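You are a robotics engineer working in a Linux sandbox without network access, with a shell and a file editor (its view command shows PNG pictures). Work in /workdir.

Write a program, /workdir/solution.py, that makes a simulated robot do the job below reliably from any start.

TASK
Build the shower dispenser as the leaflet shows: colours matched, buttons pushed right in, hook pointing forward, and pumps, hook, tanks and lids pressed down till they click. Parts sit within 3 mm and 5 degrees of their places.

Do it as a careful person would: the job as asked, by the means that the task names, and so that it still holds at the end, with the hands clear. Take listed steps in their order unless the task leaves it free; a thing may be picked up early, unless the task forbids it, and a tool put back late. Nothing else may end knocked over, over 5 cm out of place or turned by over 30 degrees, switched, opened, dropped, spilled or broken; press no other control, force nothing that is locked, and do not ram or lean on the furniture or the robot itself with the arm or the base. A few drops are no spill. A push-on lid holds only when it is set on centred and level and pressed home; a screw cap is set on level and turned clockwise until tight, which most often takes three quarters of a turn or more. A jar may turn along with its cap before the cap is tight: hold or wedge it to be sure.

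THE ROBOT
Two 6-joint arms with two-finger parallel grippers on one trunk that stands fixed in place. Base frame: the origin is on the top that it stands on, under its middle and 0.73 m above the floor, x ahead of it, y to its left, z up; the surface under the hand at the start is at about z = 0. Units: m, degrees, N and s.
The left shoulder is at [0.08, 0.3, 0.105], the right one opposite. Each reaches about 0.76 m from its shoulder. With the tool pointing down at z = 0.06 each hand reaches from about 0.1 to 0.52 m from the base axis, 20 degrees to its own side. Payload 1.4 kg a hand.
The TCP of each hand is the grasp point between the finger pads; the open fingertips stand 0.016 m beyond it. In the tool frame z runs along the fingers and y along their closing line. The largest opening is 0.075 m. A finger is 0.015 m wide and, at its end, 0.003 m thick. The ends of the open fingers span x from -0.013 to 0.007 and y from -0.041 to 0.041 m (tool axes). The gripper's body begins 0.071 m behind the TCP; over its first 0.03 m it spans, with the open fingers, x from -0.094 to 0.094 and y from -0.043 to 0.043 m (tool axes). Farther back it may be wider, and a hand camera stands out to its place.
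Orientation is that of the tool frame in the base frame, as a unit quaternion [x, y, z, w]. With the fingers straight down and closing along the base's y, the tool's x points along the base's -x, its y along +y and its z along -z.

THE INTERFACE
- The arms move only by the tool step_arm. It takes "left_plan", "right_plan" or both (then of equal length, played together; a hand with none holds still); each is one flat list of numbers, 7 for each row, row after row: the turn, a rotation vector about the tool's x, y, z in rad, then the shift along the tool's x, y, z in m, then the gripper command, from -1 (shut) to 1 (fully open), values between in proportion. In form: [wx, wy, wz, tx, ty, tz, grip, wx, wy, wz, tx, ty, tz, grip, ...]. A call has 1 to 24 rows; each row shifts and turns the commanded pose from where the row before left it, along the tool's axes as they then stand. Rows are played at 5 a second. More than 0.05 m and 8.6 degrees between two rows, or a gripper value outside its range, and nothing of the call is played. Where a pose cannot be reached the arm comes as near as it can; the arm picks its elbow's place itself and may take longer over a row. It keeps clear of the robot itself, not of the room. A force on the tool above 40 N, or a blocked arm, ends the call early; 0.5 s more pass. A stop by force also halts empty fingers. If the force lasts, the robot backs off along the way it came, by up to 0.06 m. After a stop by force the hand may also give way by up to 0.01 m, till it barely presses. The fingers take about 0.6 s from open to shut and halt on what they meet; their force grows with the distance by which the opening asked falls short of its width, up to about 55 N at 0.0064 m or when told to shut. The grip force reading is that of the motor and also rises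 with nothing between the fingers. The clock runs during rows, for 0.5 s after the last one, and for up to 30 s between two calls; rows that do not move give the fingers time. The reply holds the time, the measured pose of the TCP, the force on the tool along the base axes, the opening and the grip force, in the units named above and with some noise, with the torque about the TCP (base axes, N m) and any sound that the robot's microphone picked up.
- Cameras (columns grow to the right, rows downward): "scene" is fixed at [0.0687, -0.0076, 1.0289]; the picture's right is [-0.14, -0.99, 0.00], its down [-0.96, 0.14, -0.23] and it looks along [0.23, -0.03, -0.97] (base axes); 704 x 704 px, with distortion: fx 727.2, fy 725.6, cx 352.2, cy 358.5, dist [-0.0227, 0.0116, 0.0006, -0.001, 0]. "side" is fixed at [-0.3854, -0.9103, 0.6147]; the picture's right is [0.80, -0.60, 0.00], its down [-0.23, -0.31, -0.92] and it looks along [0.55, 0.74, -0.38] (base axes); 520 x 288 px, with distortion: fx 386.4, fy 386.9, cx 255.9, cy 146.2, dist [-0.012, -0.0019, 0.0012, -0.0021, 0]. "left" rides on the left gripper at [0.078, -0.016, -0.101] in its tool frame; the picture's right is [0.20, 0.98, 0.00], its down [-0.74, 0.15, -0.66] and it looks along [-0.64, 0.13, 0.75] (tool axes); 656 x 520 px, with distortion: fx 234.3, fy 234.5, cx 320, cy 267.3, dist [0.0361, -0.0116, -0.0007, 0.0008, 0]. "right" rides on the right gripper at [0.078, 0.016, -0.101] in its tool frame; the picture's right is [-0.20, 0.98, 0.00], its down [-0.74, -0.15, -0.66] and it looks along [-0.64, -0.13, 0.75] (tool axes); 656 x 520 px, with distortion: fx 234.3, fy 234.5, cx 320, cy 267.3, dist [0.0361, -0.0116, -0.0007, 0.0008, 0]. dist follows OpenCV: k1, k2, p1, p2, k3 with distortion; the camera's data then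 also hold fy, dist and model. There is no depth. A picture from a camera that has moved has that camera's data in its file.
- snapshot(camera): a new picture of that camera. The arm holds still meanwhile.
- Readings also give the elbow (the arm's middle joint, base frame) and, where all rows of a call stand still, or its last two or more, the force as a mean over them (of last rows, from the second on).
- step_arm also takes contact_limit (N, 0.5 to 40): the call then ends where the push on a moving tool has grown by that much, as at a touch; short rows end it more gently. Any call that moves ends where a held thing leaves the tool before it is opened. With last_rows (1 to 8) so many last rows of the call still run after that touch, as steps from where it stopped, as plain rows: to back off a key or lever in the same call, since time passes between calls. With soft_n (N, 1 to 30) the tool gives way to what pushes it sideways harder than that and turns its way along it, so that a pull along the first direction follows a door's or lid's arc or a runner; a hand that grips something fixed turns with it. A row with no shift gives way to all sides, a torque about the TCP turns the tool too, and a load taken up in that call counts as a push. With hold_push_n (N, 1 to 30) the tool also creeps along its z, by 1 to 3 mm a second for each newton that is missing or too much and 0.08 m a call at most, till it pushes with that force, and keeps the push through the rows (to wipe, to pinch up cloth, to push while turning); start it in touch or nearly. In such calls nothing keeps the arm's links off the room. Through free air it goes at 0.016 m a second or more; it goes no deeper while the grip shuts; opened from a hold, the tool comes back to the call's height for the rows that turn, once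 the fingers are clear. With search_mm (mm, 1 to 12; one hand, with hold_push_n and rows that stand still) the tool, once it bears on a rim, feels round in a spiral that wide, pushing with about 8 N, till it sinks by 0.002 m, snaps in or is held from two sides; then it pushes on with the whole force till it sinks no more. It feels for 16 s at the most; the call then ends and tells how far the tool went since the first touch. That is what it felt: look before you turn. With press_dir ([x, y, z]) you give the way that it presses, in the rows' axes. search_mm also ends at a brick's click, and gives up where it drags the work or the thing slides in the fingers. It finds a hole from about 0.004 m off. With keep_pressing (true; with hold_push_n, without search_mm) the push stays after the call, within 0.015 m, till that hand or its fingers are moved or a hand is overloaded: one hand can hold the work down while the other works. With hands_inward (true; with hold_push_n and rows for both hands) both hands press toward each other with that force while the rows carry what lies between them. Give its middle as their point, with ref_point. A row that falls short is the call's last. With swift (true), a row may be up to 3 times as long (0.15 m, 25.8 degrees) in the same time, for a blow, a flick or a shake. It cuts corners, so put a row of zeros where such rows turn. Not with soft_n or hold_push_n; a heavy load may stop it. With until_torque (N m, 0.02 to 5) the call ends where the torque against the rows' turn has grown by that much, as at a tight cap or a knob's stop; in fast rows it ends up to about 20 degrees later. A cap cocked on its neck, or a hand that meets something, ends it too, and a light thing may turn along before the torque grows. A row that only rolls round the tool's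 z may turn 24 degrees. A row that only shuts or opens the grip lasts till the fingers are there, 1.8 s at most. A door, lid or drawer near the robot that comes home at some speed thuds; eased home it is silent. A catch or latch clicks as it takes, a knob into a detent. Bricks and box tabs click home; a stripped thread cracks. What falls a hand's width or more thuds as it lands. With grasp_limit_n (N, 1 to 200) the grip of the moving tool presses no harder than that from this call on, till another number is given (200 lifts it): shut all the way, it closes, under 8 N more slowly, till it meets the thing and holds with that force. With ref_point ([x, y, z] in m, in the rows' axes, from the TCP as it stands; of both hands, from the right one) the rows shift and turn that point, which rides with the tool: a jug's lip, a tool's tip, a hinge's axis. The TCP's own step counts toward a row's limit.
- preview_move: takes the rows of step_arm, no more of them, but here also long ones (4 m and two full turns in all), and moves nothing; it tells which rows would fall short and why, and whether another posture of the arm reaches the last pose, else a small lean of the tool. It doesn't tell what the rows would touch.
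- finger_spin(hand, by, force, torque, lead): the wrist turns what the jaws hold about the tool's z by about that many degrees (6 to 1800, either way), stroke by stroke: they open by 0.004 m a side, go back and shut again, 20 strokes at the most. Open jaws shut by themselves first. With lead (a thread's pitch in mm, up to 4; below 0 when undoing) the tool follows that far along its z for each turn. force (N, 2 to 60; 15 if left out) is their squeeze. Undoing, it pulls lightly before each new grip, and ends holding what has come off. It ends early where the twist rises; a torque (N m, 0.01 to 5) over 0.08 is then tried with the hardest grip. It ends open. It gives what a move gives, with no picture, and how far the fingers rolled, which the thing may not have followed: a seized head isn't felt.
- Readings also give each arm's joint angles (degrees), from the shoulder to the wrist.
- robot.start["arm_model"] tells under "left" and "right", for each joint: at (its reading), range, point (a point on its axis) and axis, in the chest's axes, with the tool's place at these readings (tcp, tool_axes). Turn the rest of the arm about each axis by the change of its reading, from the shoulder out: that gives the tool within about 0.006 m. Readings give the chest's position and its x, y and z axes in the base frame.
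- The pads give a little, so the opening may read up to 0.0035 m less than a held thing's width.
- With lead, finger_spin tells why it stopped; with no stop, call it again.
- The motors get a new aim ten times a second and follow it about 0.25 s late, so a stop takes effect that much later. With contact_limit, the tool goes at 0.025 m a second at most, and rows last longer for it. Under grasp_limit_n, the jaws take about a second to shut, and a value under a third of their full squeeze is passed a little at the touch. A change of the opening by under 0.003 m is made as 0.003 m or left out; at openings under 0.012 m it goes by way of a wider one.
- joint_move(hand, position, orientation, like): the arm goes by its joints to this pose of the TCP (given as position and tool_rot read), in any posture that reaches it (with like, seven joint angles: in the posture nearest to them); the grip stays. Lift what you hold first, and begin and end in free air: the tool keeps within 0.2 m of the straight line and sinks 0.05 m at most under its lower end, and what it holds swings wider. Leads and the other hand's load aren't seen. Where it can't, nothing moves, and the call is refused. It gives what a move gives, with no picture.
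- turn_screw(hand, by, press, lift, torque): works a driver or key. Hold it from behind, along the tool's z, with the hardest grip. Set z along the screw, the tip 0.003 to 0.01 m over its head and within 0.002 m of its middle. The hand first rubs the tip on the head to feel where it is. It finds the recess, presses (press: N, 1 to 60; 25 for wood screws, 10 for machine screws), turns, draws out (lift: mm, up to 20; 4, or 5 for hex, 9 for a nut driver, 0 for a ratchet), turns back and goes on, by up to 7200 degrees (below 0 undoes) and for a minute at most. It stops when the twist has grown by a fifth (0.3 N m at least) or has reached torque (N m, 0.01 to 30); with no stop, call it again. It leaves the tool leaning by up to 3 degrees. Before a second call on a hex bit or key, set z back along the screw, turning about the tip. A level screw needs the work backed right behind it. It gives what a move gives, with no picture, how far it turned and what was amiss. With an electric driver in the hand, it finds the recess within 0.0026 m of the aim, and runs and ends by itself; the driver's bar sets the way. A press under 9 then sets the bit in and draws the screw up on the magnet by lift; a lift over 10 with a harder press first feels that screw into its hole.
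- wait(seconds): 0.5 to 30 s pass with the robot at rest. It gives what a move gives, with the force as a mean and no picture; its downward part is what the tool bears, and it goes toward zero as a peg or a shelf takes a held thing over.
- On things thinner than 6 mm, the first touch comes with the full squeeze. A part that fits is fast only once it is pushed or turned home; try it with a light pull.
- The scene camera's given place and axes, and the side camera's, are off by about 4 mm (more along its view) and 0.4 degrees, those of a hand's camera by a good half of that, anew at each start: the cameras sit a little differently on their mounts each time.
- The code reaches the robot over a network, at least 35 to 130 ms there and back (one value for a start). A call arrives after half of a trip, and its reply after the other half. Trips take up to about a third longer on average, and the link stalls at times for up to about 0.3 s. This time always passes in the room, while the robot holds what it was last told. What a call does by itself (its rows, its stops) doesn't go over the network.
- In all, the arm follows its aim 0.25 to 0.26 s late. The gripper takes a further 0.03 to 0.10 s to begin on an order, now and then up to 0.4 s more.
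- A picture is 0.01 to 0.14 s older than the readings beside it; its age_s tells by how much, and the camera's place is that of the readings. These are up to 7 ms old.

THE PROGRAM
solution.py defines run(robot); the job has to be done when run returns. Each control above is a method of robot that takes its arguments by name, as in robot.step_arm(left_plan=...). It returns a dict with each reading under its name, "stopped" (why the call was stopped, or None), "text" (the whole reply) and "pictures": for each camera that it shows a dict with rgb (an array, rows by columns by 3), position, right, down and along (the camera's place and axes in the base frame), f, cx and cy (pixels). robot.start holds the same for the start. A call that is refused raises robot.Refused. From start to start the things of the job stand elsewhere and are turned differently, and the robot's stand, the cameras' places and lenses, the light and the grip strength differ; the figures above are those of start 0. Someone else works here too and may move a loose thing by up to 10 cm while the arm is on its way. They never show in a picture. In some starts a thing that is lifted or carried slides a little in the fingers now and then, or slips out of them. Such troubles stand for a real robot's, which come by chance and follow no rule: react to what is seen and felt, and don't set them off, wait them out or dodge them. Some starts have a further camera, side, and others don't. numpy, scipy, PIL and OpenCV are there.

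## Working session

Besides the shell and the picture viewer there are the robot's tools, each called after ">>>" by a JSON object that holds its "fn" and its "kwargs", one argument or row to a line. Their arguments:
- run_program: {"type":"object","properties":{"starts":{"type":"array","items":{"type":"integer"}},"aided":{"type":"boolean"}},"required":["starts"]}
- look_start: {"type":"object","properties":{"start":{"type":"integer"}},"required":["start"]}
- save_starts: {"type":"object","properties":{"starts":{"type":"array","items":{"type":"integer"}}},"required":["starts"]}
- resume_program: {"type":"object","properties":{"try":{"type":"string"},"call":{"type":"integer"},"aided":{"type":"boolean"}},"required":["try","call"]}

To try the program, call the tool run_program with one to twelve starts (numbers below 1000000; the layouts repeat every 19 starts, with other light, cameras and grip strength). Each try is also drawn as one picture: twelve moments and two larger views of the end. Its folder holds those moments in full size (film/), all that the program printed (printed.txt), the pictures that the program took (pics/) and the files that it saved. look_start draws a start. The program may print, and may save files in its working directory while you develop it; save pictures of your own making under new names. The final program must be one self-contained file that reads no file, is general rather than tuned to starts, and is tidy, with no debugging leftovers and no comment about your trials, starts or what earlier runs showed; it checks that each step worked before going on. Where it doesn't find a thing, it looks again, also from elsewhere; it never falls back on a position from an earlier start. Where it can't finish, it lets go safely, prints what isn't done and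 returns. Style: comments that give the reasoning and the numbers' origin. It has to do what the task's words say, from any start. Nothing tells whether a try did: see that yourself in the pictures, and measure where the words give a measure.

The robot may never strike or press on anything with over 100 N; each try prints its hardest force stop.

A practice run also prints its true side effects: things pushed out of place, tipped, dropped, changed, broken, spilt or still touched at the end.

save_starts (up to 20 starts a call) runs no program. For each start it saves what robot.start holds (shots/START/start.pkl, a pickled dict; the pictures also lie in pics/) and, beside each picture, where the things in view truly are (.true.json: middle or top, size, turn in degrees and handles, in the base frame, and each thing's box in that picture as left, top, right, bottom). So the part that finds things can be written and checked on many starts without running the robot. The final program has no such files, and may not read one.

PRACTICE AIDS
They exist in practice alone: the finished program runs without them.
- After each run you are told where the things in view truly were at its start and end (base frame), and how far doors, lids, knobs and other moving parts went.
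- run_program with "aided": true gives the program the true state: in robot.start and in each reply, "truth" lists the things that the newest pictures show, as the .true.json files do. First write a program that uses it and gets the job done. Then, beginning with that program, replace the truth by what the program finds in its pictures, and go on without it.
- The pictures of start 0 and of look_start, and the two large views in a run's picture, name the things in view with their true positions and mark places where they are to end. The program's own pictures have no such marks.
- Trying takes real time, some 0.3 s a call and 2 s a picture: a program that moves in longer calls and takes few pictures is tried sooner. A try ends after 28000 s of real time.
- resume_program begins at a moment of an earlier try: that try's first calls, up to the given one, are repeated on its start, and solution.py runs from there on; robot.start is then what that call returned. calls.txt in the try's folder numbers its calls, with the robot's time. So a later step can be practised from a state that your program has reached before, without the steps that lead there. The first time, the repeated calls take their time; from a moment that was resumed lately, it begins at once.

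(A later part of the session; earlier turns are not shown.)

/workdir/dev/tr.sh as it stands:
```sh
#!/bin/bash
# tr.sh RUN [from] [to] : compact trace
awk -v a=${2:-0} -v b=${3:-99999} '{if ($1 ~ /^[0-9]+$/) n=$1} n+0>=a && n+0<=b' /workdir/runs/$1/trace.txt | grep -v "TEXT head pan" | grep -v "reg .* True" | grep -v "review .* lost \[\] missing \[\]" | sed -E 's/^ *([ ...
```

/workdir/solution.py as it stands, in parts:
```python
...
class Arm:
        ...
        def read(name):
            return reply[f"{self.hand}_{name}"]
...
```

```bash
cd /workdir; echo "commanded force at which the snap came:"; cat runs/0{32,35,38}_*/trace.txt | grep -A1 "heard: snap" | grep -oE "(bear [0-9]+|glide|fingers|settle|TROUBLE)" | sort | uniq -c | sort -k3,3n; echo; grep -h "heard" runs/*/trace.txt | sed -E 's/.*heard:/heard:/' | cut -c1-60 | sort | uniq -c | sort -rn | head; for f in $(grep -l "no click" runs/0[0-3]*/printed.txt); do r=$(basename $(dirname $f)); echo == $r; [ -f runs/$r/trace.txt ] && bash dev/tr.sh $r | grep -B12 -A6 "passed its limit" | cut -c1-170 | head -70; done
```

```text
commanded force at which the snap came:
    135 bear 18
    150 bear 25
     60 bear 31

   1303 heard: snap
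      3 heard: thud
      3 heard: pop
      1 heard: thud | stopped in row 16 (right hand): the held thing
      1 heard: thud | stopped in row 16 (left hand): the held thing 
      1 heard: thud | stopped in row 15 (right hand): the held thing
== 022_start68
618 push green button left cost 1.0 lean 45
620 measure -2.0 0.77/24 [-0.30 -1.57 -0.31 2.01 0.07 -0.55] true [-37 -50 37] tilt 0 yaw -90.0, est-true [1.5 -0.9 0]
620 HOME green button true [-37 -50 37] tilt 0 yaw -90.0, est-true [-0.5 -1 0.6]
620 ADVANCE ['hook']
620 push hook right cost 1.8 lean 15
626 measure 12.6 0.62/44 [-0.14 -0.29 0.41 -0.54 -0.25 12.57] true [-8 -97 62] tilt 0 yaw -90.0, est-true [-0.5 -0.8 12]
627 settle x1 0.5 [-0.09 -0.25 -0.08 -0.07 -0.47 -0.17]
628 glide [-0.65 0.12 0.91] F [1.6 1 2.8]
629 bear 10 [0.9 -2.3 -0.96] F [-0.3 -0.2 8.3] lag 2.3
630 bear 18 [1.03 -3.04 -2.07] F [-0.1 2.6 18.3] lag 4.3
631 bear 25 [-1.41 -5.21 -7.23] F [1.5 1 24.6] lag 5.4
632 bear 31 [-1.04 -6.03 -8.32] F [0.7 1.4 32.8] lag 7.1
633 TEXT stopped in row 5 (right hand): the force on the tool passed its limit at 42 N (the readings are from after the stop); the commanded pose is now the measured one
636 glide [-1.4 -0.05 -1.1] F [-1.2 -2.3 -2.6]
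636 TROUBLE the right arm was stopped (stopped in row 5 (right hand): the force on the tool passed its limit at 42 N (the readings are from after the stop); the commanded
636 ADVANCE ['hook']
636 push hook right cost 2.1 lean 10
638 measure -1.0 0.55/28 [0.09 -0.16 -0.95 0.07 0.22 -0.96] true [-8 -97 62] tilt 0 yaw -90.0, est-true [0.1 -0.1 -1.5]
638 HOME hook true [-8 -97 62] tilt 0 yaw -90.0, est-true [0 -0.5 -0.5]
638 ADVANCE ['pink tank', 'green tank']
638 push pink tank left cost 1.6 lean 20
643 measure 0.2 0.56/36 [0.55 -0.11 -0.17 -0.01 -0.20 0.16] true [8 13 110] tilt 0 yaw 180.0, est-true [-0.5 -0.2 -0.3]
646 settle x3 0.8 [-0.17 0.38 -0.17 1.01 -0.13 0.95]
647 glide [0.16 0.04 -0.19] F [1.4 -2.5 1.6]
648 fingers 0.0 -> 53.1 58.2
649 glide [-0.03 -0.36 -0.04] F [2 -1.9 2]
650 bear 10 [0.56 1.34 -1.13] F [-0.3 -2.1 9.4] lag 2.6
651 bear 18 [0.23 2.02 -1.93] F [0 -2.6 17.9] lag 4.1
652 bear 25 [-1.59 3.41 -5.7] F [0.9 -1.3 24.9] lag 5.3
653 bear 31 [-1.87 3.73 -8.08] F [3.1 -3.3 32.4] lag 6.4
654 TEXT stopped in row 4 (left hand): the force on the tool passed its limit at 40 N (the readings are from after the stop); the commanded pose is now the measured one
657 fingers 60.2 -> 60.1 0.0
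658 glide [-0.26 -0.74 -1.16] F [-3 2.3 -2.9]
658 TROUBLE the left arm was stopped (stopped in row 4 (left hand): the force on the tool passed its limit at 40 N (the readings are from after the stop); the commanded p
658 ADVANCE ['pink tank', 'green tank']
658 push pink tank left cost 2.9 lean 20
660 measure 0.3 0.58/41 [0.45 -0.08 0.10 -0.16 0.02 0.28] true [7 14 110] tilt 0 yaw -180.0, est-true [0.3 -1 -0.2]
660 HOME pink tank true [7 14 110] tilt 0 yaw -180.0, est-true [0.5 -1 -0.5]
660 ADVANCE ['green tank']
660 push green tank left cost 2.8 lean 20
662 measure -0.1 0.86/44 [0.57 -0.01 1.02 0.04 -0.00 -0.07] true [7 -50 110] tilt 0 yaw -89.0, est-true [0.5 -1 -0.6]
664 settle x2 0.4 [-0.09 0.38 -0.18 -0.28 0.27 0.61]
665 glide [-0.39 -0.16 1.64] F [3.4 -2 3.2]
666 fingers 0.0 -> 53.4 57.8
667 glide [-0.19 -0.15 1.64] F [0.7 -1 0.2]
668 bear 10 [0.66 1.26 0.35] F [2.8 -3.8 12] lag 2.1
669 bear 18 [0.15 1.77 -0.95] F [0.1 -1.9 18.7] lag 3.9
670 bear 25 [-1.57 4.19 -4.12] F [1.2 -1.6 24.5] lag 5.4
671 bear 31 [-2.08 4.54 -7.59] F [2.8 -3 31.3] lag 6.9
672 TEXT stopped in row 4 (left hand): the force on the tool passed its limit at 40 N (the readings are from after the stop); the commanded pose is now the measured one
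675 fingers 60.2 -> 60.3 0.1
676 glide [0.11 -0.37 -1.34] F [-3.6 4.6 -3.8]
676 TROUBLE the left arm was stopped (stopped in row 4 (left hand): the force on the tool passed its limit at 40 N (the readings are from after the stop); the commanded p
676 ADVANCE ['green tank']
676 push green tank right cost 2.7 lean 20
681 measure 0.3 0.74/119 [0.04 0.06 1.09 0.14 -0.03 0.25] true [7 -50 110] tilt 0 yaw -89.0, est-true [0.6 -1 -0.2]
681 HOME green tank true [7 -50 110] tilt 0 yaw -89.0, est-true [0.5 -1 -0.5]
681 ADVANCE ['blue lid', 'pink lid', 'green lid']
681 push blue lid left cost 1.5 lean 15
== 023_start58
530 sink True [-2.63 0.53 0.92]
531 fingers 61.0 -> 61.1 0.1
532 glide [6.78 0.43 -4] F [-3.6 -3.3 -3.6]
532 ADVANCE ['blue lid', 'pink lid', 'green lid']
532 push pink lid right cost 2.8 lean 20
534 measure 3.7 0.61/65 [1.07 1.60 -3.02 -1.91 0.42 3.66] true [4 14 164] tilt 7 yaw -90.0, est-true [1.6 -0.6 -0.3]
536 settle x2 0.3 [-0.22 0.13 0.08 0.85 0.45 3.48]
537 glide [0.14 0.12 4.38] F [2.3 4.4 5.7]
538 bear 10 [-1.06 0.66 3.27] F [-2.5 -3.8 6.1] lag 3.4
539 bear 18 [-1.42 -0.26 2.26] F [-1.2 -0.4 16.3] lag 4.7
540 bear 25 [-3.73 -0.91 -3.43] F [-0.4 -2.2 21.5] lag 5.9
541 bear 31 [-3.01 -1.84 -4.53] F [2.1 1.7 33.4] lag 7.1
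542 TEXT stopped in row 5 (right hand): the force on the tool passed its limit at 40 N (the readings are from after the stop); the commanded pose is now the measured one
545 glide [1.58 -0.85 -1.15] F [-3.8 -4.3 -4.6]
545 TROUBLE the right arm was stopped (stopped in row 5 (right hand): the force on the tool passed its limit at 40 N (the readings are from after the stop); the commanded
545 ADVANCE ['blue lid', 'pink lid', 'green lid']
545 push pink lid right cost 3.0 lean 20
547 measure 1.3 0.79/52 [0.00 2.72 -1.90 -0.80 1.29 1.34] true [5 14 164] tilt 7 yaw -90.0, est-true [1.7 0.3 -2.7]
549 settle x2 1.0 [-0.13 0.31 -0.17 0.38 0.84 0.41]
550 glide [-0.56 0.03 4.58] F [2.9 3.6 4.4]
551 bear 10 [-1.82 0.6 3.51] F [-2.4 -2.7 6.5] lag 2.8
552 bear 18 [-1.16 -0.38 2.59] F [-0.4 -0.3 17.3] lag 4.8
553 bear 25 [-2.23 -2.62 -2.57] F [-0.8 -0.2 23] lag 6.2
554 bear 31 [-2.54 -2.68 -4.31] F [0.3 -1.6 29.5] lag 8.0
555 TEXT stopped in row 4 (right hand): the force on the tool passed its limit at 40 N (the readings are from after the stop); the commanded pose is now the measured one
558 glide [0.41 -0.25 -1.32] F [-4.7 -3.1 -5.2]
558 TROUBLE the right arm was stopped (stopped in row 4 (right hand): the force on the tool passed its limit at 40 N (the readings are from after the stop); the commanded
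558 ADVANCE ['blue lid', 'pink lid', 'green lid']
558 push pink lid right cost 3.8 lean 25
560 measure 3.7 0.84/65 [1.05 4.99 0.48 -2.18 0.31 3.75] true [5 14 163] tilt 7 yaw -89.0, est-true [0.3 -0.7 0.7]
561 settle x1 0.9 [-0.30 0.60 0.12 0.82 0.32 0.29]
562 glide [0.44 0.2 4.75] F [5.9 5 7.4]
563 bear 10 [0.43 -0.11 3.27] F [-1.4 -1.4 7.4] lag 2.9
564 bear 18 [0.21 -0.73 2.48] F [-1.1 -1.3 17.7] lag 4.7
565 bear 25 [-0.83 -2.51 -2.26] F [2.2 0.9 25.1] lag 6.2
566 bear 31 [-0.04 -3 -4.7] F [-2.3 0.4 29.9] lag 7.8
567 TEXT stopped in row 4 (right hand): the force on the tool passed its limit at 40 N (the readings are from after the stop); the commanded pose is now the measured one
570 glide [0.49 0.2 -1.62] F [-4.3 -3.7 -4.9]
570 TROUBLE the right arm was stopped (stopped in row 4 (right hand): the force on the tool passed its limit at 40 N (the readings are from after the stop); the commanded
570 ADVANCE ['blue lid', 'pink lid', 'green lid']
570 push pink lid right cost 4.0 lean 25
572 measure 2.0 0.74/62 [-0.38 3.75 1.25 -0.90 0.08 2.03] true [5 14 163] tilt 7 yaw -89.0, est-true [1.6 -0.9 -1]
572 HOME pink lid true [5 14 163] tilt 7 yaw -89.0, est-true [2.5 -1 -3]
572 ADVANCE ['blue lid', 'green lid']
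575 pick blue lid [5 319 21] up[-0 0 -1] cost 16.7 left lean 40 w54 true [4 318 21] tilt 0 yaw -90.0, est-true [1.2 1.3 -0]
== 023_start68
611 fingers 61.0 -> 61.1 0.1
612 glide [-1.13 -3.14 -2.08] F [0 1.6 -2.6]
612 ADVANCE ['blue lid', 'green lid']
612 push blue lid left cost 1.3 lean 20
615 measure 4.2 0.88/64 [0.42 -0.61 0.54 0.29 -0.91 4.23] true [9 75 166] tilt 180 yaw 91.0, est-true [-1.2 1.1 -1.8]
617 settle x2 0.8 [-0.17 0.04 0.12 -0.52 -0.43 0.88]
618 glide [0.41 -0.38 6.35] F [2.1 -1.5 6.8]
619 bear 10 [0.38 -0.18 5.39] F [-0.6 1.3 7.2] lag 2.4
620 bear 18 [-0.42 -0.26 4.02] F [-2.1 1.5 15.2] lag 3.7
621 bear 25 [-1.69 0.58 -0.4] F [0.5 -0.4 22] lag 4.8
622 bear 31 [-2.29 0.61 -1.23] F [-0.3 -1.6 31.5] lag 6.6
623 bear 37 [-2.94 0.88 -1.82] F [0.7 -1.7 37.3] lag 7.8
624 TEXT stopped in row 3 (left hand): the force on the tool passed its limit at 40 N (the readings are from after the stop); the commanded pose is now the measured one
627 glide [-0.55 0.69 -0.91] F [-4.4 4.1 -6.5]
627 TROUBLE the left arm was stopped (stopped in row 3 (left hand): the force on the tool passed its limit at 40 N (the readings are from after the stop); the commanded p
627 ADVANCE ['blue lid', 'green lid']
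627 push blue lid left cost 1.6 lean 15
629 measure 2.5 0.96/62 [-0.28 0.06 0.41 1.13 -1.97 2.54] true [8 74 166] tilt 180 yaw 91.0, est-true [0.6 1 -3.5]
631 settle x2 1.3 [0.05 -0.17 -0.24 0.88 1.17 0.15]
632 glide [-1.24 0.76 6.27] F [1.8 -2.6 6.8]
633 bear 10 [-1.67 1.25 5.19] F [-2.9 1.2 8.4] lag 2.6
634 bear 18 [-1.94 1.86 3.94] F [-2.2 0.1 16] lag 3.5
635 bear 25 [-3.65 2.21 -0.27] F [0.7 0.5 23.5] lag 4.6
636 bear 31 [-3.71 2.92 -1.18] F [1.7 -0.1 32.7] lag 6.6
637 TEXT stopped in row 5 (left hand): the force on the tool passed its limit at 40 N (the readings are from after the stop); the commanded pose is now the measured one
640 glide [0.39 0.58 -0.9] F [-1.7 1.5 -3.7]
640 TROUBLE the left arm was stopped (stopped in row 5 (left hand): the force on the tool passed its limit at 40 N (the readings are from after the stop); the commanded p
640 ADVANCE ['blue lid', 'green lid']
640 push blue lid left cost 1.7 lean 15
643 measure 5.3 0.79/63 [0.55 0.11 0.52 0.12 -0.98 5.33] true [9 73 166] tilt 180 yaw 91.0, est-true [-1.4 3 -0.7]
644 settle x1 1.0 [0.33 0.21 0.36 -0.65 -0.73 0.64]
645 glide [-0.12 -0.73 6.77] F [2.3 -0.4 5.5]
646 bear 10 [-0.05 0.11 5.81] F [-1.7 1.3 7.5] lag 2.1
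647 bear 18 [-0.97 0.17 4.94] F [-2.1 0.7 14.3] lag 3.4
648 bear 25 [-1.91 0.93 0.13] F [-0.2 0 21.1] lag 4.5
649 bear 31 [-2.35 1.07 -0.72] F [-0.7 -0.4 31.8] lag 6.1
650 bear 37 [-2.5 1.16 -1.11] F [-1.8 1.2 35.3] lag 7.5
651 TEXT stopped in row 3 (left hand): the force on the tool passed its limit at 42 N (the readings are from after the stop); the commanded pose is now the measured one
654 glide [-0.85 0.52 -0.48] F [-2.9 1.3 -3]
654 TROUBLE the left arm was stopped (stopped in row 3 (left hand): the force on the tool passed its limit at 42 N (the readings are from after the stop); the commanded p
654 ADVANCE ['blue lid', 'green lid']
654 push blue lid left cost 2.3 lean 20
656 measure 4.4 0.85/62 [1.58 0.65 0.35 1.23 -1.87 4.45] true [10 73 166] tilt 180 yaw 91.0, est-true [-1.3 2.1 -1.6]
657 settle x1 0.8 [0.33 0.03 -0.36 0.26 -0.60 0.66]
658 glide [-0.59 -0.39 5.92] F [1.9 -1.8 6.4]
659 bear 10 [-1.02 -0.39 4.83] F [-1 1.8 7.7] lag 2.1
660 bear 18 [-1.14 0.21 4.07] F [0.8 -0.8 17.8] lag 3.6
661 bear 25 [-2.05 1.31 0.15] F [1.2 -1.2 23.9] lag 4.6
662 bear 31 [-2.69 1.34 -1.36] F [1.2 -0.2 31.5] lag 6.3
663 TEXT stopped in row 5 (left hand): the force on the tool passed its limit at 40 N (the readings are from after the stop); the commanded pose is now the measured one
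666 glide [0.11 0.36 -1.29] F [-2.9 0.7 -3]
666 TROUBLE the left arm was stopped (stopped in row 5 (left hand): the force on the tool passed its limit at 40 N (the readings are from after the stop); the commanded p
666 ADVANCE ['blue lid', 'green lid']
666 push blue lid left cost 2.8 lean 25
668 measure 7.0 0.64/66 [0.36 0.85 0.28 -0.53 -0.84 6.96] true [10 72 166] tilt 180 yaw 91.0, est-true [-3 4.2 1]
669 settle x1 0.5 [0.19 0.25 0.07 0.59 0.29 0.47]
670 glide [0.06 0.08 6.07] F [1.6 1 5.2]
671 bear 10 [0.62 1.14 5.02] F [-0.6 0.4 7.3] lag 2.4
672 bear 18 [0.45 2.25 3.63] F [-1.2 0.8 16.5] lag 3.8
673 bear 25 [-0.8 3.5 -0.9] F [0.8 -1.1 22.3] lag 4.8
674 bear 31 [-1.34 3.56 -1.42] F [1.3 -1 32.9] lag 6.6
675 TEXT stopped in row 5 (left hand): the force on the tool passed its limit at 40 N (the readings are from after the stop); the commanded pose is now the measured one
678 glide [-0.33 -0.06 -1.38] F [-3.2 0.7 -3.8]
678 TROUBLE the left arm was stopped (stopped in row 5 (left hand): the force on the tool passed its limit at 40 N (the readings are from after the stop); the commanded p
678 ADVANCE ['blue lid', 'green lid']
678 push blue lid left cost 2.8 lean 25
680 measure 6.2 0.44/65 [-0.49 -0.30 -0.71 0.25 -1.48 6.23] true [10 71 166] tilt 180 yaw 90.0, est-true [-2.2 4.5 0.2]
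681 settle x1 1.0 [-0.39 0.04 -0.04 -0.68 -0.57 0.56]
682 glide [-0.12 0.19 6.27] F [1.2 -1.3 5.4]
683 bear 10 [-0.05 0.34 5.25] F [-1 2.3 6.9] lag 2.1
== 023_start81
616 fingers 61.0 -> 61.2 0.0
617 glide [-0.79 -1.06 -0.22] F [-1.5 10.3 -5.5]
617 ADVANCE ['blue lid', 'pink lid', 'green lid']
617 push pink lid right cost 1.6 lean 20
623 measure 2.8 0.76/64 [-0.62 -0.49 -0.30 0.61 -0.75 2.79] true [8 13 166] tilt 180 yaw -90.0, est-true [0.1 -0.8 -3.2]
626 settle x3 0.9 [-0.06 -0.20 -0.12 0.76 0.08 -0.76]
627 glide [-0.88 -0.47 7.29] F [3.7 1.3 7.3]
628 bear 10 [-0.35 -1.8 5.59] F [-2.8 -1.9 5.6] lag 2.3
629 bear 18 [-0.98 -1.82 4.63] F [1.3 0.5 19.3] lag 4.1
630 bear 25 [-2.12 -2.83 -0.11] F [-0.3 -0.6 22.9] lag 5.2
631 bear 31 [-2.21 -3.52 -2.7] F [0.7 1.3 32.9] lag 6.8
632 bear 37 [-3.08 -3.53 -3.63] F [0.8 1.1 38.3] lag 8.4
633 TEXT stopped in row 3 (right hand): the force on the tool passed its limit at 41 N (the readings are from after the stop); the commanded pose is now the measured one
636 glide [0 -0.21 -0.62] F [-3.7 -2.1 -3.6]
636 TROUBLE the right arm was stopped (stopped in row 3 (right hand): the force on the tool passed its limit at 41 N (the readings are from after the stop); the commanded
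636 ADVANCE ['blue lid', 'pink lid', 'green lid']
636 push pink lid right cost 2.0 lean 15
638 measure 5.0 0.73/63 [0.36 0.66 -0.31 -0.13 0.38 4.97] true [8 13 166] tilt 180 yaw -90.0, est-true [-0.6 0.4 -1]
639 settle x1 0.8 [0.06 0.47 -0.26 0.68 0.40 1.05]
640 glide [-0.83 0.61 7.72] F [2.8 2 7.8]
641 bear 10 [-1.39 0.63 6.25] F [-2.2 -1.6 7.4] lag 2.7
642 bear 18 [-2.49 0.1 4.8] F [-2.8 -1.9 15.1] lag 4.0
643 bear 25 [-3.96 -0.89 1.45] F [0.7 0.8 25] lag 5.4
644 bear 31 [-4.37 -1.2 -1.81] F [1.6 0.2 31.2] lag 6.7
645 bear 37 [-5.54 -0.37 -2.91] F [1.6 1.1 36.8] lag 8.0
646 TEXT stopped in row 2 (right hand): the force on the tool passed its limit at 41 N (the readings are from after the stop); the commanded pose is now the measured one
649 glide [-0.73 -1.15 -1.12] F [-2.6 -2.3 -3.3]
649 TROUBLE the right arm was stopped (stopped in row 2 (right hand): the force on the tool passed its limit at 41 N (the readings are from after the stop); the commanded
649 ADVANCE ['blue lid', 'pink lid', 'green lid']
649 push pink lid right cost 2.0 lean 15
652 measure 3.3 0.83/65 [0.81 0.08 0.09 1.16 0.47 3.29] true [9 14 166] tilt 180 yaw -90.0, est-true [-0.3 -0.5 -2.7]
655 settle x3 0.5 [0.12 -0.23 0.15 0.18 0.52 -0.27]
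656 glide [-0.79 -0.37 7.83] F [2.8 1.8 7]
657 bear 10 [-1.01 -0.39 6.22] F [-2.8 -2.1 5.8] lag 2.9
658 bear 18 [-1.47 -0.89 4.7] F [-2.1 -1.3 16] lag 4.2
659 bear 25 [-2.59 -1.57 0.83] F [0.1 0.5 24.4] lag 5.5
660 bear 31 [-3.39 -1.35 -1.87] F [0.2 0.5 30.4] lag 7.3
661 TEXT stopped in row 4 (right hand): the force on the tool passed its limit at 40 N (the readings are from after the stop); the commanded pose is now the measured one
664 glide [-0 0.29 -0.9] F [-3.3 -3.2 -4.8]
664 TROUBLE the right arm was stopped (stopped in row 4 (right hand): the force on the tool passed its limit at 40 N (the readings are from after the stop); the commanded
664 ADVANCE ['blue lid', 'pink lid', 'green lid']
664 push pink lid right cost 2.6 lean 25
666 measure 4.2 0.80/67 [2.31 -0.57 -0.23 1.85 0.66 4.23] true [9 14 166] tilt 180 yaw -90.0, est-true [0.4 -0.3 -1.8]
667 settle x1 0.3 [-0.16 0.20 0.21 -0.14 -0.10 0.46]
668 glide [-0.99 0.01 7.01] F [2.8 1.7 6]
669 bear 10 [-2.25 0.19 5.4] F [-2.2 -2.1 6.8] lag 3.0
670 bear 18 [-2.87 -0.52 3.94] F [0.4 0.5 18.2] lag 4.5
671 bear 25 [-4.66 -0.99 -1.27] F [-0.8 -0.5 21.4] lag 5.4
672 bear 31 [-4.52 -1.56 -2.72] F [1.9 1.4 32.7] lag 6.8
673 bear 37 [-4.57 -2.09 -3.69] F [0.9 1.6 37] lag 8.1
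674 TEXT stopped in row 2 (right hand): the force on the tool passed its limit at 41 N (the readings are from after the stop); the commanded pose is now the measured one
677 glide [-0.27 0.03 -1] F [-4.3 -2.2 -5.2]
677 TROUBLE the right arm was stopped (stopped in row 2 (right hand): the force on the tool passed its limit at 41 N (the readings are from after the stop); the commanded
677 ADVANCE ['blue lid', 'pink lid', 'green lid']
677 push pink lid right cost 2.6 lean 25
679 measure 5.9 0.66/64 [-0.16 -1.23 -0.94 -0.34 1.20 5.95] true [10 16 166] tilt 180 yaw -90.0, est-true [-2.8 -1.8 -0.1]
681 settle x2 0.8 [0.30 0.02 0.08 -0.71 -0.34 0.08]
682 glide [0.24 -0.34 7.18] F [3.2 3.4 5.5]
683 bear 10 [0.3 0.05 5.23] F [-3.1 -2.2 6.8] lag 2.7
684 bear 18 [-0.47 0.65 3.78] F [-1.8 -1.4 15.6] lag 4.4
685 bear 25 [-1.96 -0.16 0.96] F [-0.3 0.8 23.8] lag 5.6
686 bear 31 [-1.87 0.12 -3.11] F [-0.8 1.3 29.6] lag 6.9
687 bear 37 [-3.56 1.42 -4.21] F [0.9 1.5 37.9] lag 8.2
688 TEXT stopped in row 4 (right hand): the force on the tool passed its limit at 43 N (the readings are from after the stop); the commanded pose is now the measured one
691 glide [0.01 0.71 -2.14] F [-2.5 -3.2 -2.8]
691 TROUBLE the right arm was stopped (stopped in row 4 (right hand): the force on the tool passed its limit at 43 N (the readings are from after the stop); the commanded
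691 ADVANCE ['blue lid', 'pink lid', 'green lid']
691 push pink lid right cost 2.8 lean 10
693 measure 4.9 0.66/60 [1.02 -1.64 0.63 2.61 2.58 4.90] true [12 16 166] tilt 180 yaw -90.0, est-true [-1.9 -0.4 -1.1]
695 settle x2 1.1 [-0.27 -0.39 -0.01 -0.83 0.28 0.99]
== 023_start85
820 sink True [-1.79 -0.28 1.98]
821 fingers 61.0 -> 61.1 0.0
822 glide [0.69 0.92 -6.96] F [-0.7 4.1 -3.7]
822 ADVANCE ['pink lid', 'green lid']
822 push green lid left cost 1.8 lean 20
825 measure 1.4 0.87/63 [0.03 -1.30 -0.47 -0.88 -0.37 1.43] true [6 -51 166] tilt 180 yaw 89.0, est-true [0.6 -0.4 -4.6]
826 settle x1 1.0 [0.40 -0.40 -0.20 0.45 0.76 -1.20]
827 glide [-0.75 1.09 6.62] F [2.4 -2.8 6.8]
828 bear 10 [-1.29 0.89 4.96] F [-1 1.3 9.6] lag 3.6
829 bear 18 [-1.6 1.49 3.4] F [-0.6 0.6 19.6] lag 5.4
830 bear 25 [-2.06 2.83 -2.32] F [0.6 -0.3 25.3] lag 6.3
831 bear 31 [-2.75 3.24 -3.68] F [-0.5 0.8 31.3] lag 8.2
832 TEXT stopped in row 5 (left hand): the force on the tool passed its limit at 40 N (the readings are from after the stop); the commanded pose is now the measured one
835 glide [0.54 0.74 -1.95] F [-1.2 3.3 -3.5]
835 TROUBLE the left arm was stopped (stopped in row 5 (left hand): the force on the tool passed its limit at 40 N (the readings are from after the stop); the commanded p
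835 ADVANCE ['pink lid', 'green lid']
835 push green lid left cost 2.0 lean 15
837 measure 2.7 0.89/63 [-1.25 -0.14 -0.50 -1.11 -0.02 2.66] true [6 -51 166] tilt 180 yaw 89.0, est-true [0.4 -0 -3.3]
838 settle x1 0.6 [0.02 0.08 -0.23 0.31 -0.18 -0.72]
839 glide [-0.18 0.3 7.19] F [1.6 -2.1 5.7]
840 bear 10 [-0.22 1.06 5.59] F [-2.4 2.5 6.5] lag 2.5
841 bear 18 [-1.06 1.29 4.29] F [-0.7 -1.8 17.7] lag 4.4
842 bear 25 [-2.61 2.3 -0.18] F [-0.4 0.1 24.3] lag 5.6
843 bear 31 [-2.87 2.18 -2.64] F [-0.8 -0.6 31.9] lag 7.2
844 TEXT stopped in row 5 (left hand): the force on the tool passed its limit at 40 N (the readings are from after the stop); the commanded pose is now the measured one
847 glide [0.7 -0.3 -1.34] F [-2.7 2.9 -3.4]
847 TROUBLE the left arm was stopped (stopped in row 5 (left hand): the force on the tool passed its limit at 40 N (the readings are from after the stop); the commanded p
847 ADVANCE ['pink lid', 'green lid']
847 push green lid left cost 2.3 lean 20
849 measure 2.6 0.85/65 [-1.00 1.26 -1.02 0.45 -0.65 2.61] true [8 -52 166] tilt 180 yaw 89.0, est-true [-0 0.4 -3.4]
850 settle x1 1.2 [0.10 0.23 0.01 -0.24 -0.98 -0.76]
851 glide [-1 0.13 7.49] F [0.5 -4.2 5.8]
852 bear 10 [-2.58 -0.86 5.6] F [-2.8 3.9 5.8] lag 3.1
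853 bear 18 [-3.34 -0.76 4.63] F [-2.7 2.4 14.9] lag 4.5
854 bear 25 [-4.64 0.36 0.84] F [-0.3 -0.9 25.7] lag 6.0
855 bear 31 [-5.39 0.08 -2.51] F [0.3 -1.8 32.3] lag 7.0
856 TEXT stopped in row 4 (left hand): the force on the tool passed its limit at 40 N (the readings are from after the stop); the commanded pose is now the measured one
859 glide [-0.38 0.18 -1.32] F [-2.2 3.4 -3.4]
859 TROUBLE the left arm was stopped (stopped in row 4 (left hand): the force on the tool passed its limit at 40 N (the readings are from after the stop); the commanded p
859 ADVANCE ['pink lid', 'green lid']
859 push green lid left cost 2.4 lean 15
861 measure 3.3 0.85/62 [-0.65 1.19 -0.72 1.79 -0.83 3.27] true [10 -52 166] tilt 180 yaw 89.0, est-true [-0.7 0.2 -2.7]
862 settle x1 0.4 [0.00 0.11 -0.34 0.01 0.49 0.49]
863 glide [-0.63 0.07 7.18] F [1.9 -2.6 5.4]
864 bear 10 [-0.73 0.44 5.16] F [-1.9 1.3 7.1] lag 2.5
865 bear 18 [-1.6 1.24 3.71] F [-2.3 2.2 15] lag 4.2
866 bear 25 [-3.12 2.11 -0.56] F [0.3 -1 23.4] lag 5.6
867 bear 31 [-2.69 2.51 -2.96] F [0 -0.7 31] lag 7.0
868 TEXT stopped in row 4 (left hand): the force on the tool passed its limit at 40 N (the readings are from after the stop); the commanded pose is now the measured one
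871 glide [0.22 -0.23 -0.85] F [-2.1 3.6 -4.2]
871 TROUBLE the left arm was stopped (stopped in row 4 (left hand): the force on the tool passed its limit at 40 N (the readings are from after the stop); the commanded p
871 ADVANCE ['pink lid', 'green lid']
871 push green lid right cost 2.0 lean 20
876 measure 3.0 0.79/61 [-0.83 -1.02 -0.59 1.71 -2.50 2.98] true [10 -54 166] tilt 180 yaw 89.0, est-true [-0.8 0.5 -3]
879 settle x3 0.4 [0.06 -0.03 0.21 0.49 -0.39 0.44]
880 glide [-0.4 -0.57 6.73] F [2.7 1.5 5.8]
881 bear 10 [0.25 -1.49 4.71] F [-1.4 -1.4 7.7] lag 3.3
882 bear 18 [-0.17 -2.04 3.65] F [0.6 0.6 18] lag 5.2
883 bear 25 [-1.19 -3.96 -1.61] F [-1.8 -1.7 20.6] lag 6.4
884 bear 31 [-1.04 -4.2 -4.05] F [0.7 0.5 31.6] lag 8.0
885 TEXT stopped in row 5 (right hand): the force on the tool passed its limit at 40 N (the readings are from after the stop); the commanded pose is now the measured one
888 glide [-0.08 -0.12 -0.14] F [-2.5 -3.9 -4.9]
888 TROUBLE the right arm was stopped (stopped in row 5 (right hand): the force on the tool passed its limit at 40 N (the readings are from after the stop); the commanded
888 ADVANCE ['pink lid', 'green lid']
888 push green lid right cost 2.3 lean 20
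890 measure 2.7 0.87/60 [3.03 1.16 0.33 2.18 -1.67 2.74] true [10 -53 166] tilt 180 yaw 89.0, est-true [-0.3 0.3 -3.3]
890 HOME green lid true [10 -53 166] tilt 180 yaw 89.0, est-true [-2.5 2 -6]
890 ADVANCE ['pink lid']
893 pick pink lid [103 -343 22] up[0.02 -0.02 -1] cost 15.5 right lean 39 w54 true [102 -343 21] tilt 0 yaw -18.0, est-true [1.4 0.4 1.4]
== 023_start87
644 fingers 61.0 -> 61.0 0.2
645 glide [-1.29 1.9 0.29] F [1.3 -7.9 -2.4]
645 ADVANCE ['blue lid', 'pink lid']
645 push blue lid left cost 1.3 lean 20
651 measure 2.2 0.87/56 [0.71 -1.55 0.95 -0.20 0.88 2.22] true [6 78 166] tilt 180 yaw -180.0, est-true [1.3 -0.1 -3.8]
653 settle x2 1.3 [0.04 -0.04 -0.05 1.12 -0.45 -0.36]
654 glide [-0.88 -0.01 6] F [2.3 -3.2 8.4]
655 bear 10 [-0.77 0.42 5.02] F [-2.2 1.6 6.7] lag 2.4
656 bear 18 [-1.23 0.22 4.37] F [-0.8 0.7 16.6] lag 3.7
657 bear 25 [-2.56 0.73 -0.35] F [0.6 -1 23.3] lag 4.7
658 bear 31 [-3.34 1.28 -1.36] F [-0.3 -1.8 31.1] lag 6.6
659 bear 37 [-3.7 1.57 -2.17] F [-1.4 0.1 34.9] lag 7.7
660 TEXT stopped in row 3 (left hand): the force on the tool passed its limit at 41 N (the readings are from after the stop); the commanded pose is now the measured one
663 glide [0.43 -0.61 -1.16] F [-3.4 2.4 -5.5]
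663 TROUBLE the left arm was stopped (stopped in row 3 (left hand): the force on the tool passed its limit at 41 N (the readings are from after the stop); the commanded p
663 ADVANCE ['blue lid', 'pink lid']
663 push blue lid left cost 1.6 lean 15
665 measure 2.0 0.92/62 [-0.59 -0.28 -0.24 -0.59 0.33 2.01] true [6 77 166] tilt 180 yaw -180.0, est-true [0.9 0.3 -4]
667 settle x2 0.7 [-0.14 -0.09 -0.14 0.02 0.66 -0.10]
668 glide [-0.44 0.71 6.43] F [1.8 -2.5 6.7]
669 bear 10 [-0.71 0.59 5.38] F [-1.8 1.3 7.5] lag 2.1
670 bear 18 [-1.58 1.06 4.21] F [-1.8 -1 17] lag 3.4
671 bear 25 [-2.31 2.45 -0.1] F [-0.4 0.6 21.4] lag 4.7
672 bear 31 [-3.05 2.41 -1.18] F [1 -0.1 32.1] lag 6.9
673 TEXT stopped in row 5 (left hand): the force on the tool passed its limit at 40 N (the readings are from after the stop); the commanded pose is now the measured one
676 glide [0.91 0.48 -1.33] F [-2.6 2 -3.8]
676 TROUBLE the left arm was stopped (stopped in row 5 (left hand): the force on the tool passed its limit at 40 N (the readings are from after the stop); the commanded p
676 ADVANCE ['blue lid', 'pink lid']
676 push blue lid left cost 1.7 lean 15
679 measure 2.4 0.93/64 [-1.02 0.65 -0.13 -0.36 -0.92 2.38] true [6 76 166] tilt 180 yaw -180.0, est-true [1.1 0.1 -3.6]
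681 settle x2 0.6 [0.21 0.34 0.13 -0.04 -0.46 -0.35]
682 glide [-0.09 0.41 6.37] F [2.4 -1.9 5.9]
683 bear 10 [-0.15 0.53 5.3] F [-2.1 0.8 7.8] lag 2.3
684 bear 18 [-0.88 0.51 4.44] F [-1.5 0.4 16.3] lag 3.5
685 bear 25 [-2.27 0.96 -0.09] F [0.2 -0.1 22.9] lag 4.4
686 bear 31 [-2.6 1.48 -0.58] F [-0.8 -1.6 32.4] lag 6.8
687 TEXT stopped in row 4 (left hand): the force on the tool passed its limit at 40 N (the readings are from after the stop); the commanded pose is now the measured one
690 glide [0.34 -0.32 -1.16] F [-2 2 -4.1]
690 TROUBLE the left arm was stopped (stopped in row 4 (left hand): the force on the tool passed its limit at 40 N (the readings are from after the stop); the commanded p
690 ADVANCE ['blue lid', 'pink lid']
690 push blue lid left cost 2.3 lean 20
692 measure 3.2 0.91/62 [0.84 -0.47 0.67 0.25 -0.70 3.20] true [7 76 166] tilt 180 yaw -180.0, est-true [0.8 0.3 -2.8]
693 settle x1 0.7 [-0.18 0.13 -0.10 -0.55 -0.46 0.36]
694 glide [-0.3 0.22 6.21] F [3.4 -3.4 8.4]
695 bear 10 [-0.71 -0.03 4.93] F [-3.4 1.9 5.6] lag 2.5
696 bear 18 [-0.99 0.47 4.06] F [-0.6 0.1 17.2] lag 3.6
697 bear 25 [-1.81 1.35 -0.12] F [-0.6 0.5 21.4] lag 4.5
698 bear 31 [-2.56 1.36 -1.24] F [1.1 0.2 30.7] lag 6.4
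699 bear 37 [-3.16 1.86 -2.03] F [0 0.4 36] lag 7.5
700 TEXT stopped in row 3 (left hand): the force on the tool passed its limit at 41 N (the readings are from after the stop); the commanded pose is now the measured one
703 glide [0.72 -0.68 -0.41] F [-2.7 2.2 -3.2]
703 TROUBLE the left arm was stopped (stopped in row 3 (left hand): the force on the tool passed its limit at 41 N (the readings are from after the stop); the commanded p
703 ADVANCE ['blue lid', 'pink lid']
703 push blue lid left cost 2.8 lean 25
705 measure 4.3 0.78/64 [-1.54 2.31 -0.27 0.21 -1.13 4.32] true [8 75 166] tilt 180 yaw -180.0, est-true [-0.3 0.9 -1.7]
706 settle x1 1.2 [0.07 0.07 -0.04 0.50 -1.08 0.28]
707 glide [-0.95 -0.36 6.38] F [2.5 0 6.3]
708 bear 10 [-0.15 1.21 5.2] F [-4.3 0.9 6.6] lag 2.7
709 bear 18 [-0.35 2.18 3.04] F [-2.7 0.7 13.5] lag 3.8
710 bear 25 [-1.67 3.48 -0.51] F [-0.9 -0.2 23.2] lag 4.7
711 bear 31 [-2.22 3.62 -1.3] F [0 -1 32.9] lag 6.8
712 bear 37 [-2.47 3.64 -2.11] F [-0.9 -0.4 36.6] lag 7.9
713 TEXT stopped in row 3 (left hand): the force on the tool passed its limit at 41 N (the readings are from after the stop); the commanded pose is now the measured one
716 glide [0.69 -0.46 -0.86] F [-3 2.3 -2.7]
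716 TROUBLE the left arm was stopped (stopped in row 3 (left hand): the force on the tool passed its limit at 41 N (the readings are from after the stop); the commanded p
716 ADVANCE ['blue lid', 'pink lid']
716 push blue lid left cost 2.9 lean 25
718 measure 3.0 0.64/64 [-0.70 -2.69 -0.17 1.05 -2.78 3.02] true [8 73 166] tilt 180 yaw -180.0, est-true [0.5 1.2 -3]
719 settle x1 0.3 [-0.09 -0.03 -0.27 -0.26 -0.20 -0.32]
720 glide [-0.04 0.09 6.23] F [1.4 -2.3 5.5]
== 026_start1009
== 039_start1192
== 039_start1193
```

```bash
cd /workdir; md5sum solution.py v/plain_039.py; python3 -c "import ast;ast.parse(open('solution.py').read());print('parses')"; grep -nE "open\(|truth|pickle|imwrite|np\.save" solution.py | head; ls -d */039* 039* 2>/dev/null | head -20
```

```text
28510b43b46f2d6f0295aa30915be03e  solution.py
28510b43b46f2d6f0295aa30915be03e  v/plain_039.py
parses
runs/039_start1188
runs/039_start1189
runs/039_start1190
runs/039_start1191
runs/039_start1192
runs/039_start1193
runs/039_start1194
runs/039_start1195
runs/039_start1196
runs/039_start1197
runs/039_start1198
runs/039_start1199
```

```bash
cd /workdir/runs; ls 039_start1192 039_start1192/film; ls *039* -d | wc -l; ls ../runs/039*.png 2>/dev/null; echo; tail -n 15 039_start1192/printed.txt; echo ----; tail -n 15 039_start1193/printed.txt
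```

```text
039_start1192:
calls.txt
film
film.png
pics
printed.txt
solution.py

039_start1192/film:
00_0s.png
01_55s.png
02_144s.png
03_237s.png
04_358s.png
05_650s.png
06_769s.png
07_1011s.png
08_1203s.png
09_1418s.png
10_1788s.png
11_1890s.png
12

Setback: the pink tank has shifted in the fingers.
Setback: the right arm was stopped (stopped in row 3 (right hand): the force on the tool passed its limit at 40 N (the readings are from after the stop); the commanded pose is now the measured one).
The hook is down, but no click was heard.
Setback: the left arm was stopped (stopped in row 4 (left hand): the force on the tool passed its limit at 40 N (the readings are from after the stop); the commanded pose is now the measured one).
The pink tank is down, but no click was heard.
Setback: the left arm was stopped (stopped in row 2 (left hand): the force on the tool passed its limit at 40 N (the readings are from after the stop); the commanded pose is now the measured one).
Setback: the left arm was stopped (stopped in row 4 (left hand): the force on the tool passed its limit at 40 N (the readings are from after the stop); the commanded pose is now the measured one).
The green lid is down, but no click was heard.
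All parts are in their places.
----
Setback: the right arm was stopped (stopped in row 5 (right hand): the force on the tool passed its limit at 40 N (the readings are from after the stop); the commanded pose is now the measured one).
Setback: the right arm was stopped (stopped in row 5 (right hand): the force on the tool passed its limit at 41 N (the readings are from after the stop); the commanded pose is now the measured one).
Setback: the right arm was stopped (stopped in row 2 (right hand): the force on the tool passed its limit at 40 N (the readings are from after the stop); the commanded pose is now the measured one).
The hook is down, but no click was heard.
Setback: the left arm was stopped (stopped in row 3 (left hand): the force on the tool passed its limit at 40 N (the readings are from after the stop); the commanded pose is now the measured one).
The pink tank is down, but no click was heard.
Setback: the right arm was stopped (stopped in row 4 (right hand): the force on the tool passed its limit at 40 N (the readings are from after the stop); the commanded pose is now the measured one).
The green tank is down, but no click was heard.
Setback: the left arm was stopped (stopped in row 4 (left hand): the force on the tool passed its limit at 40 N (the readings are from after the stop); the commanded pose is now the measured one).
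Setback: the fingers did not close on the pink lid.
Setback: the right arm was stopped (out of reach).
All parts are in their places.
```

View /workdir/runs/039_start1192/film.png

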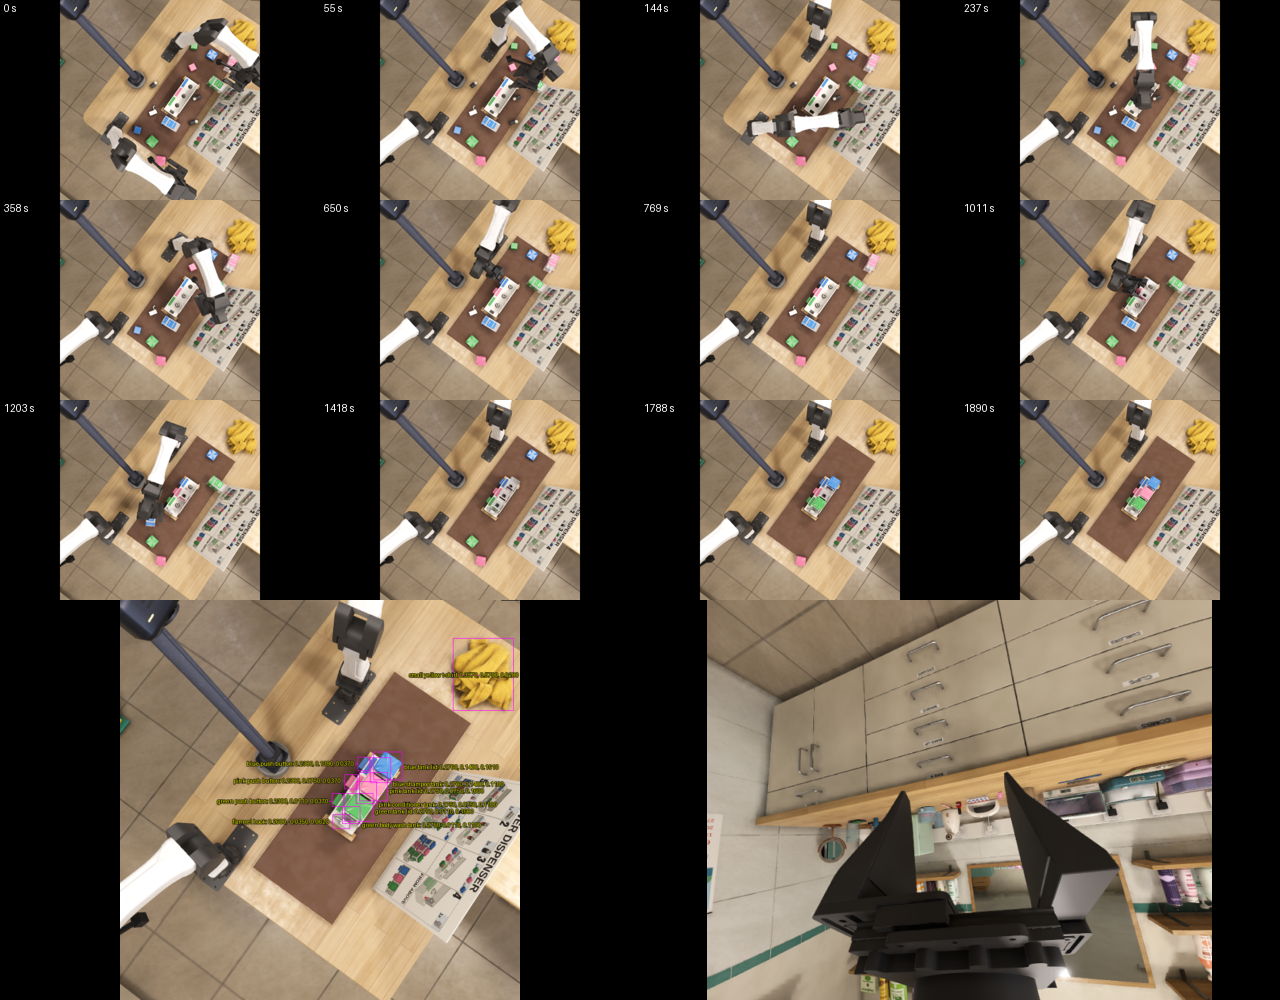

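View /workdir/runs/039_start1193/film.png

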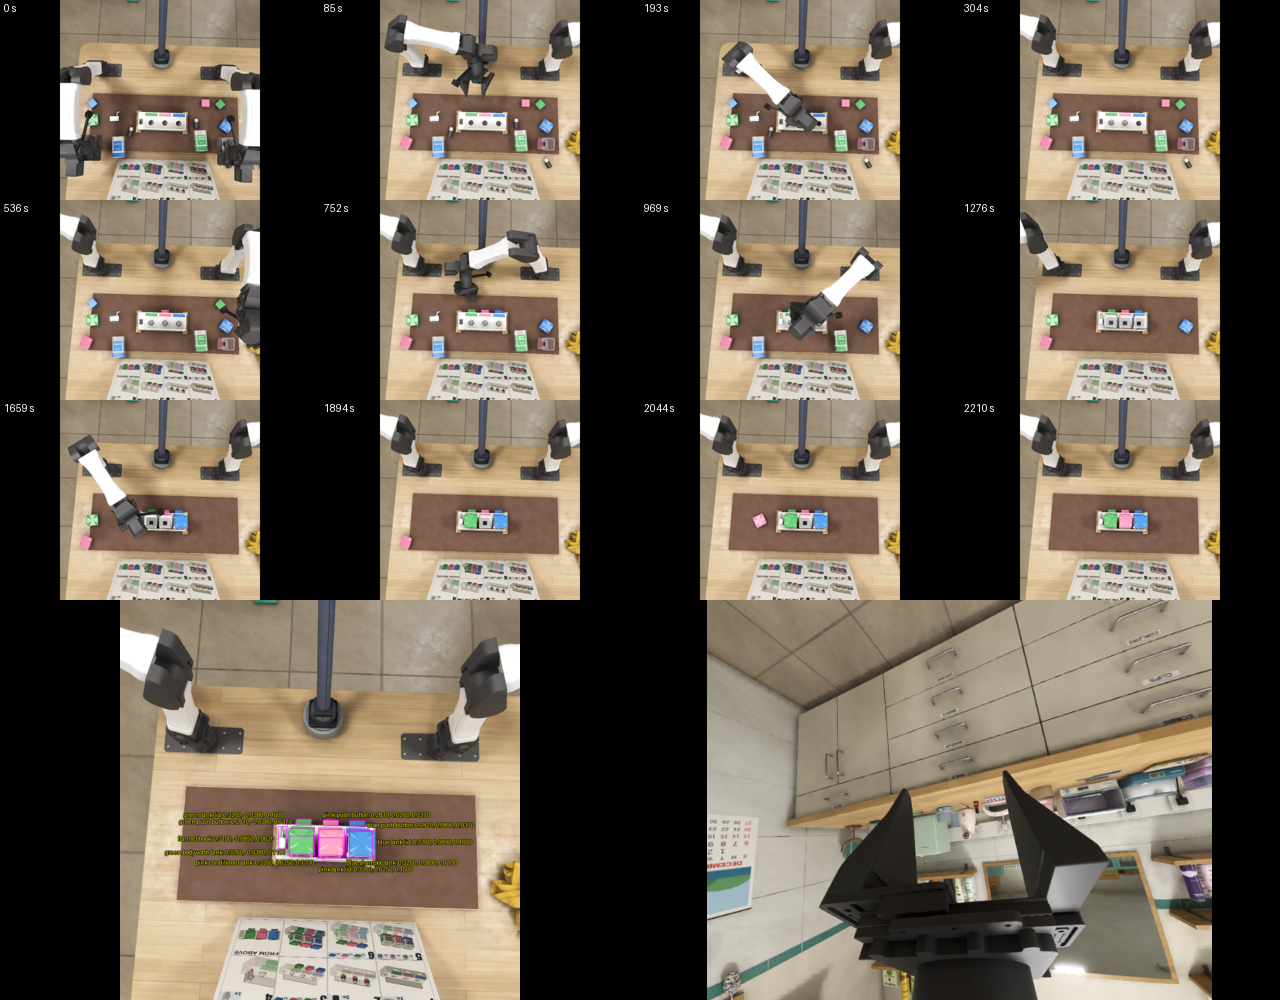

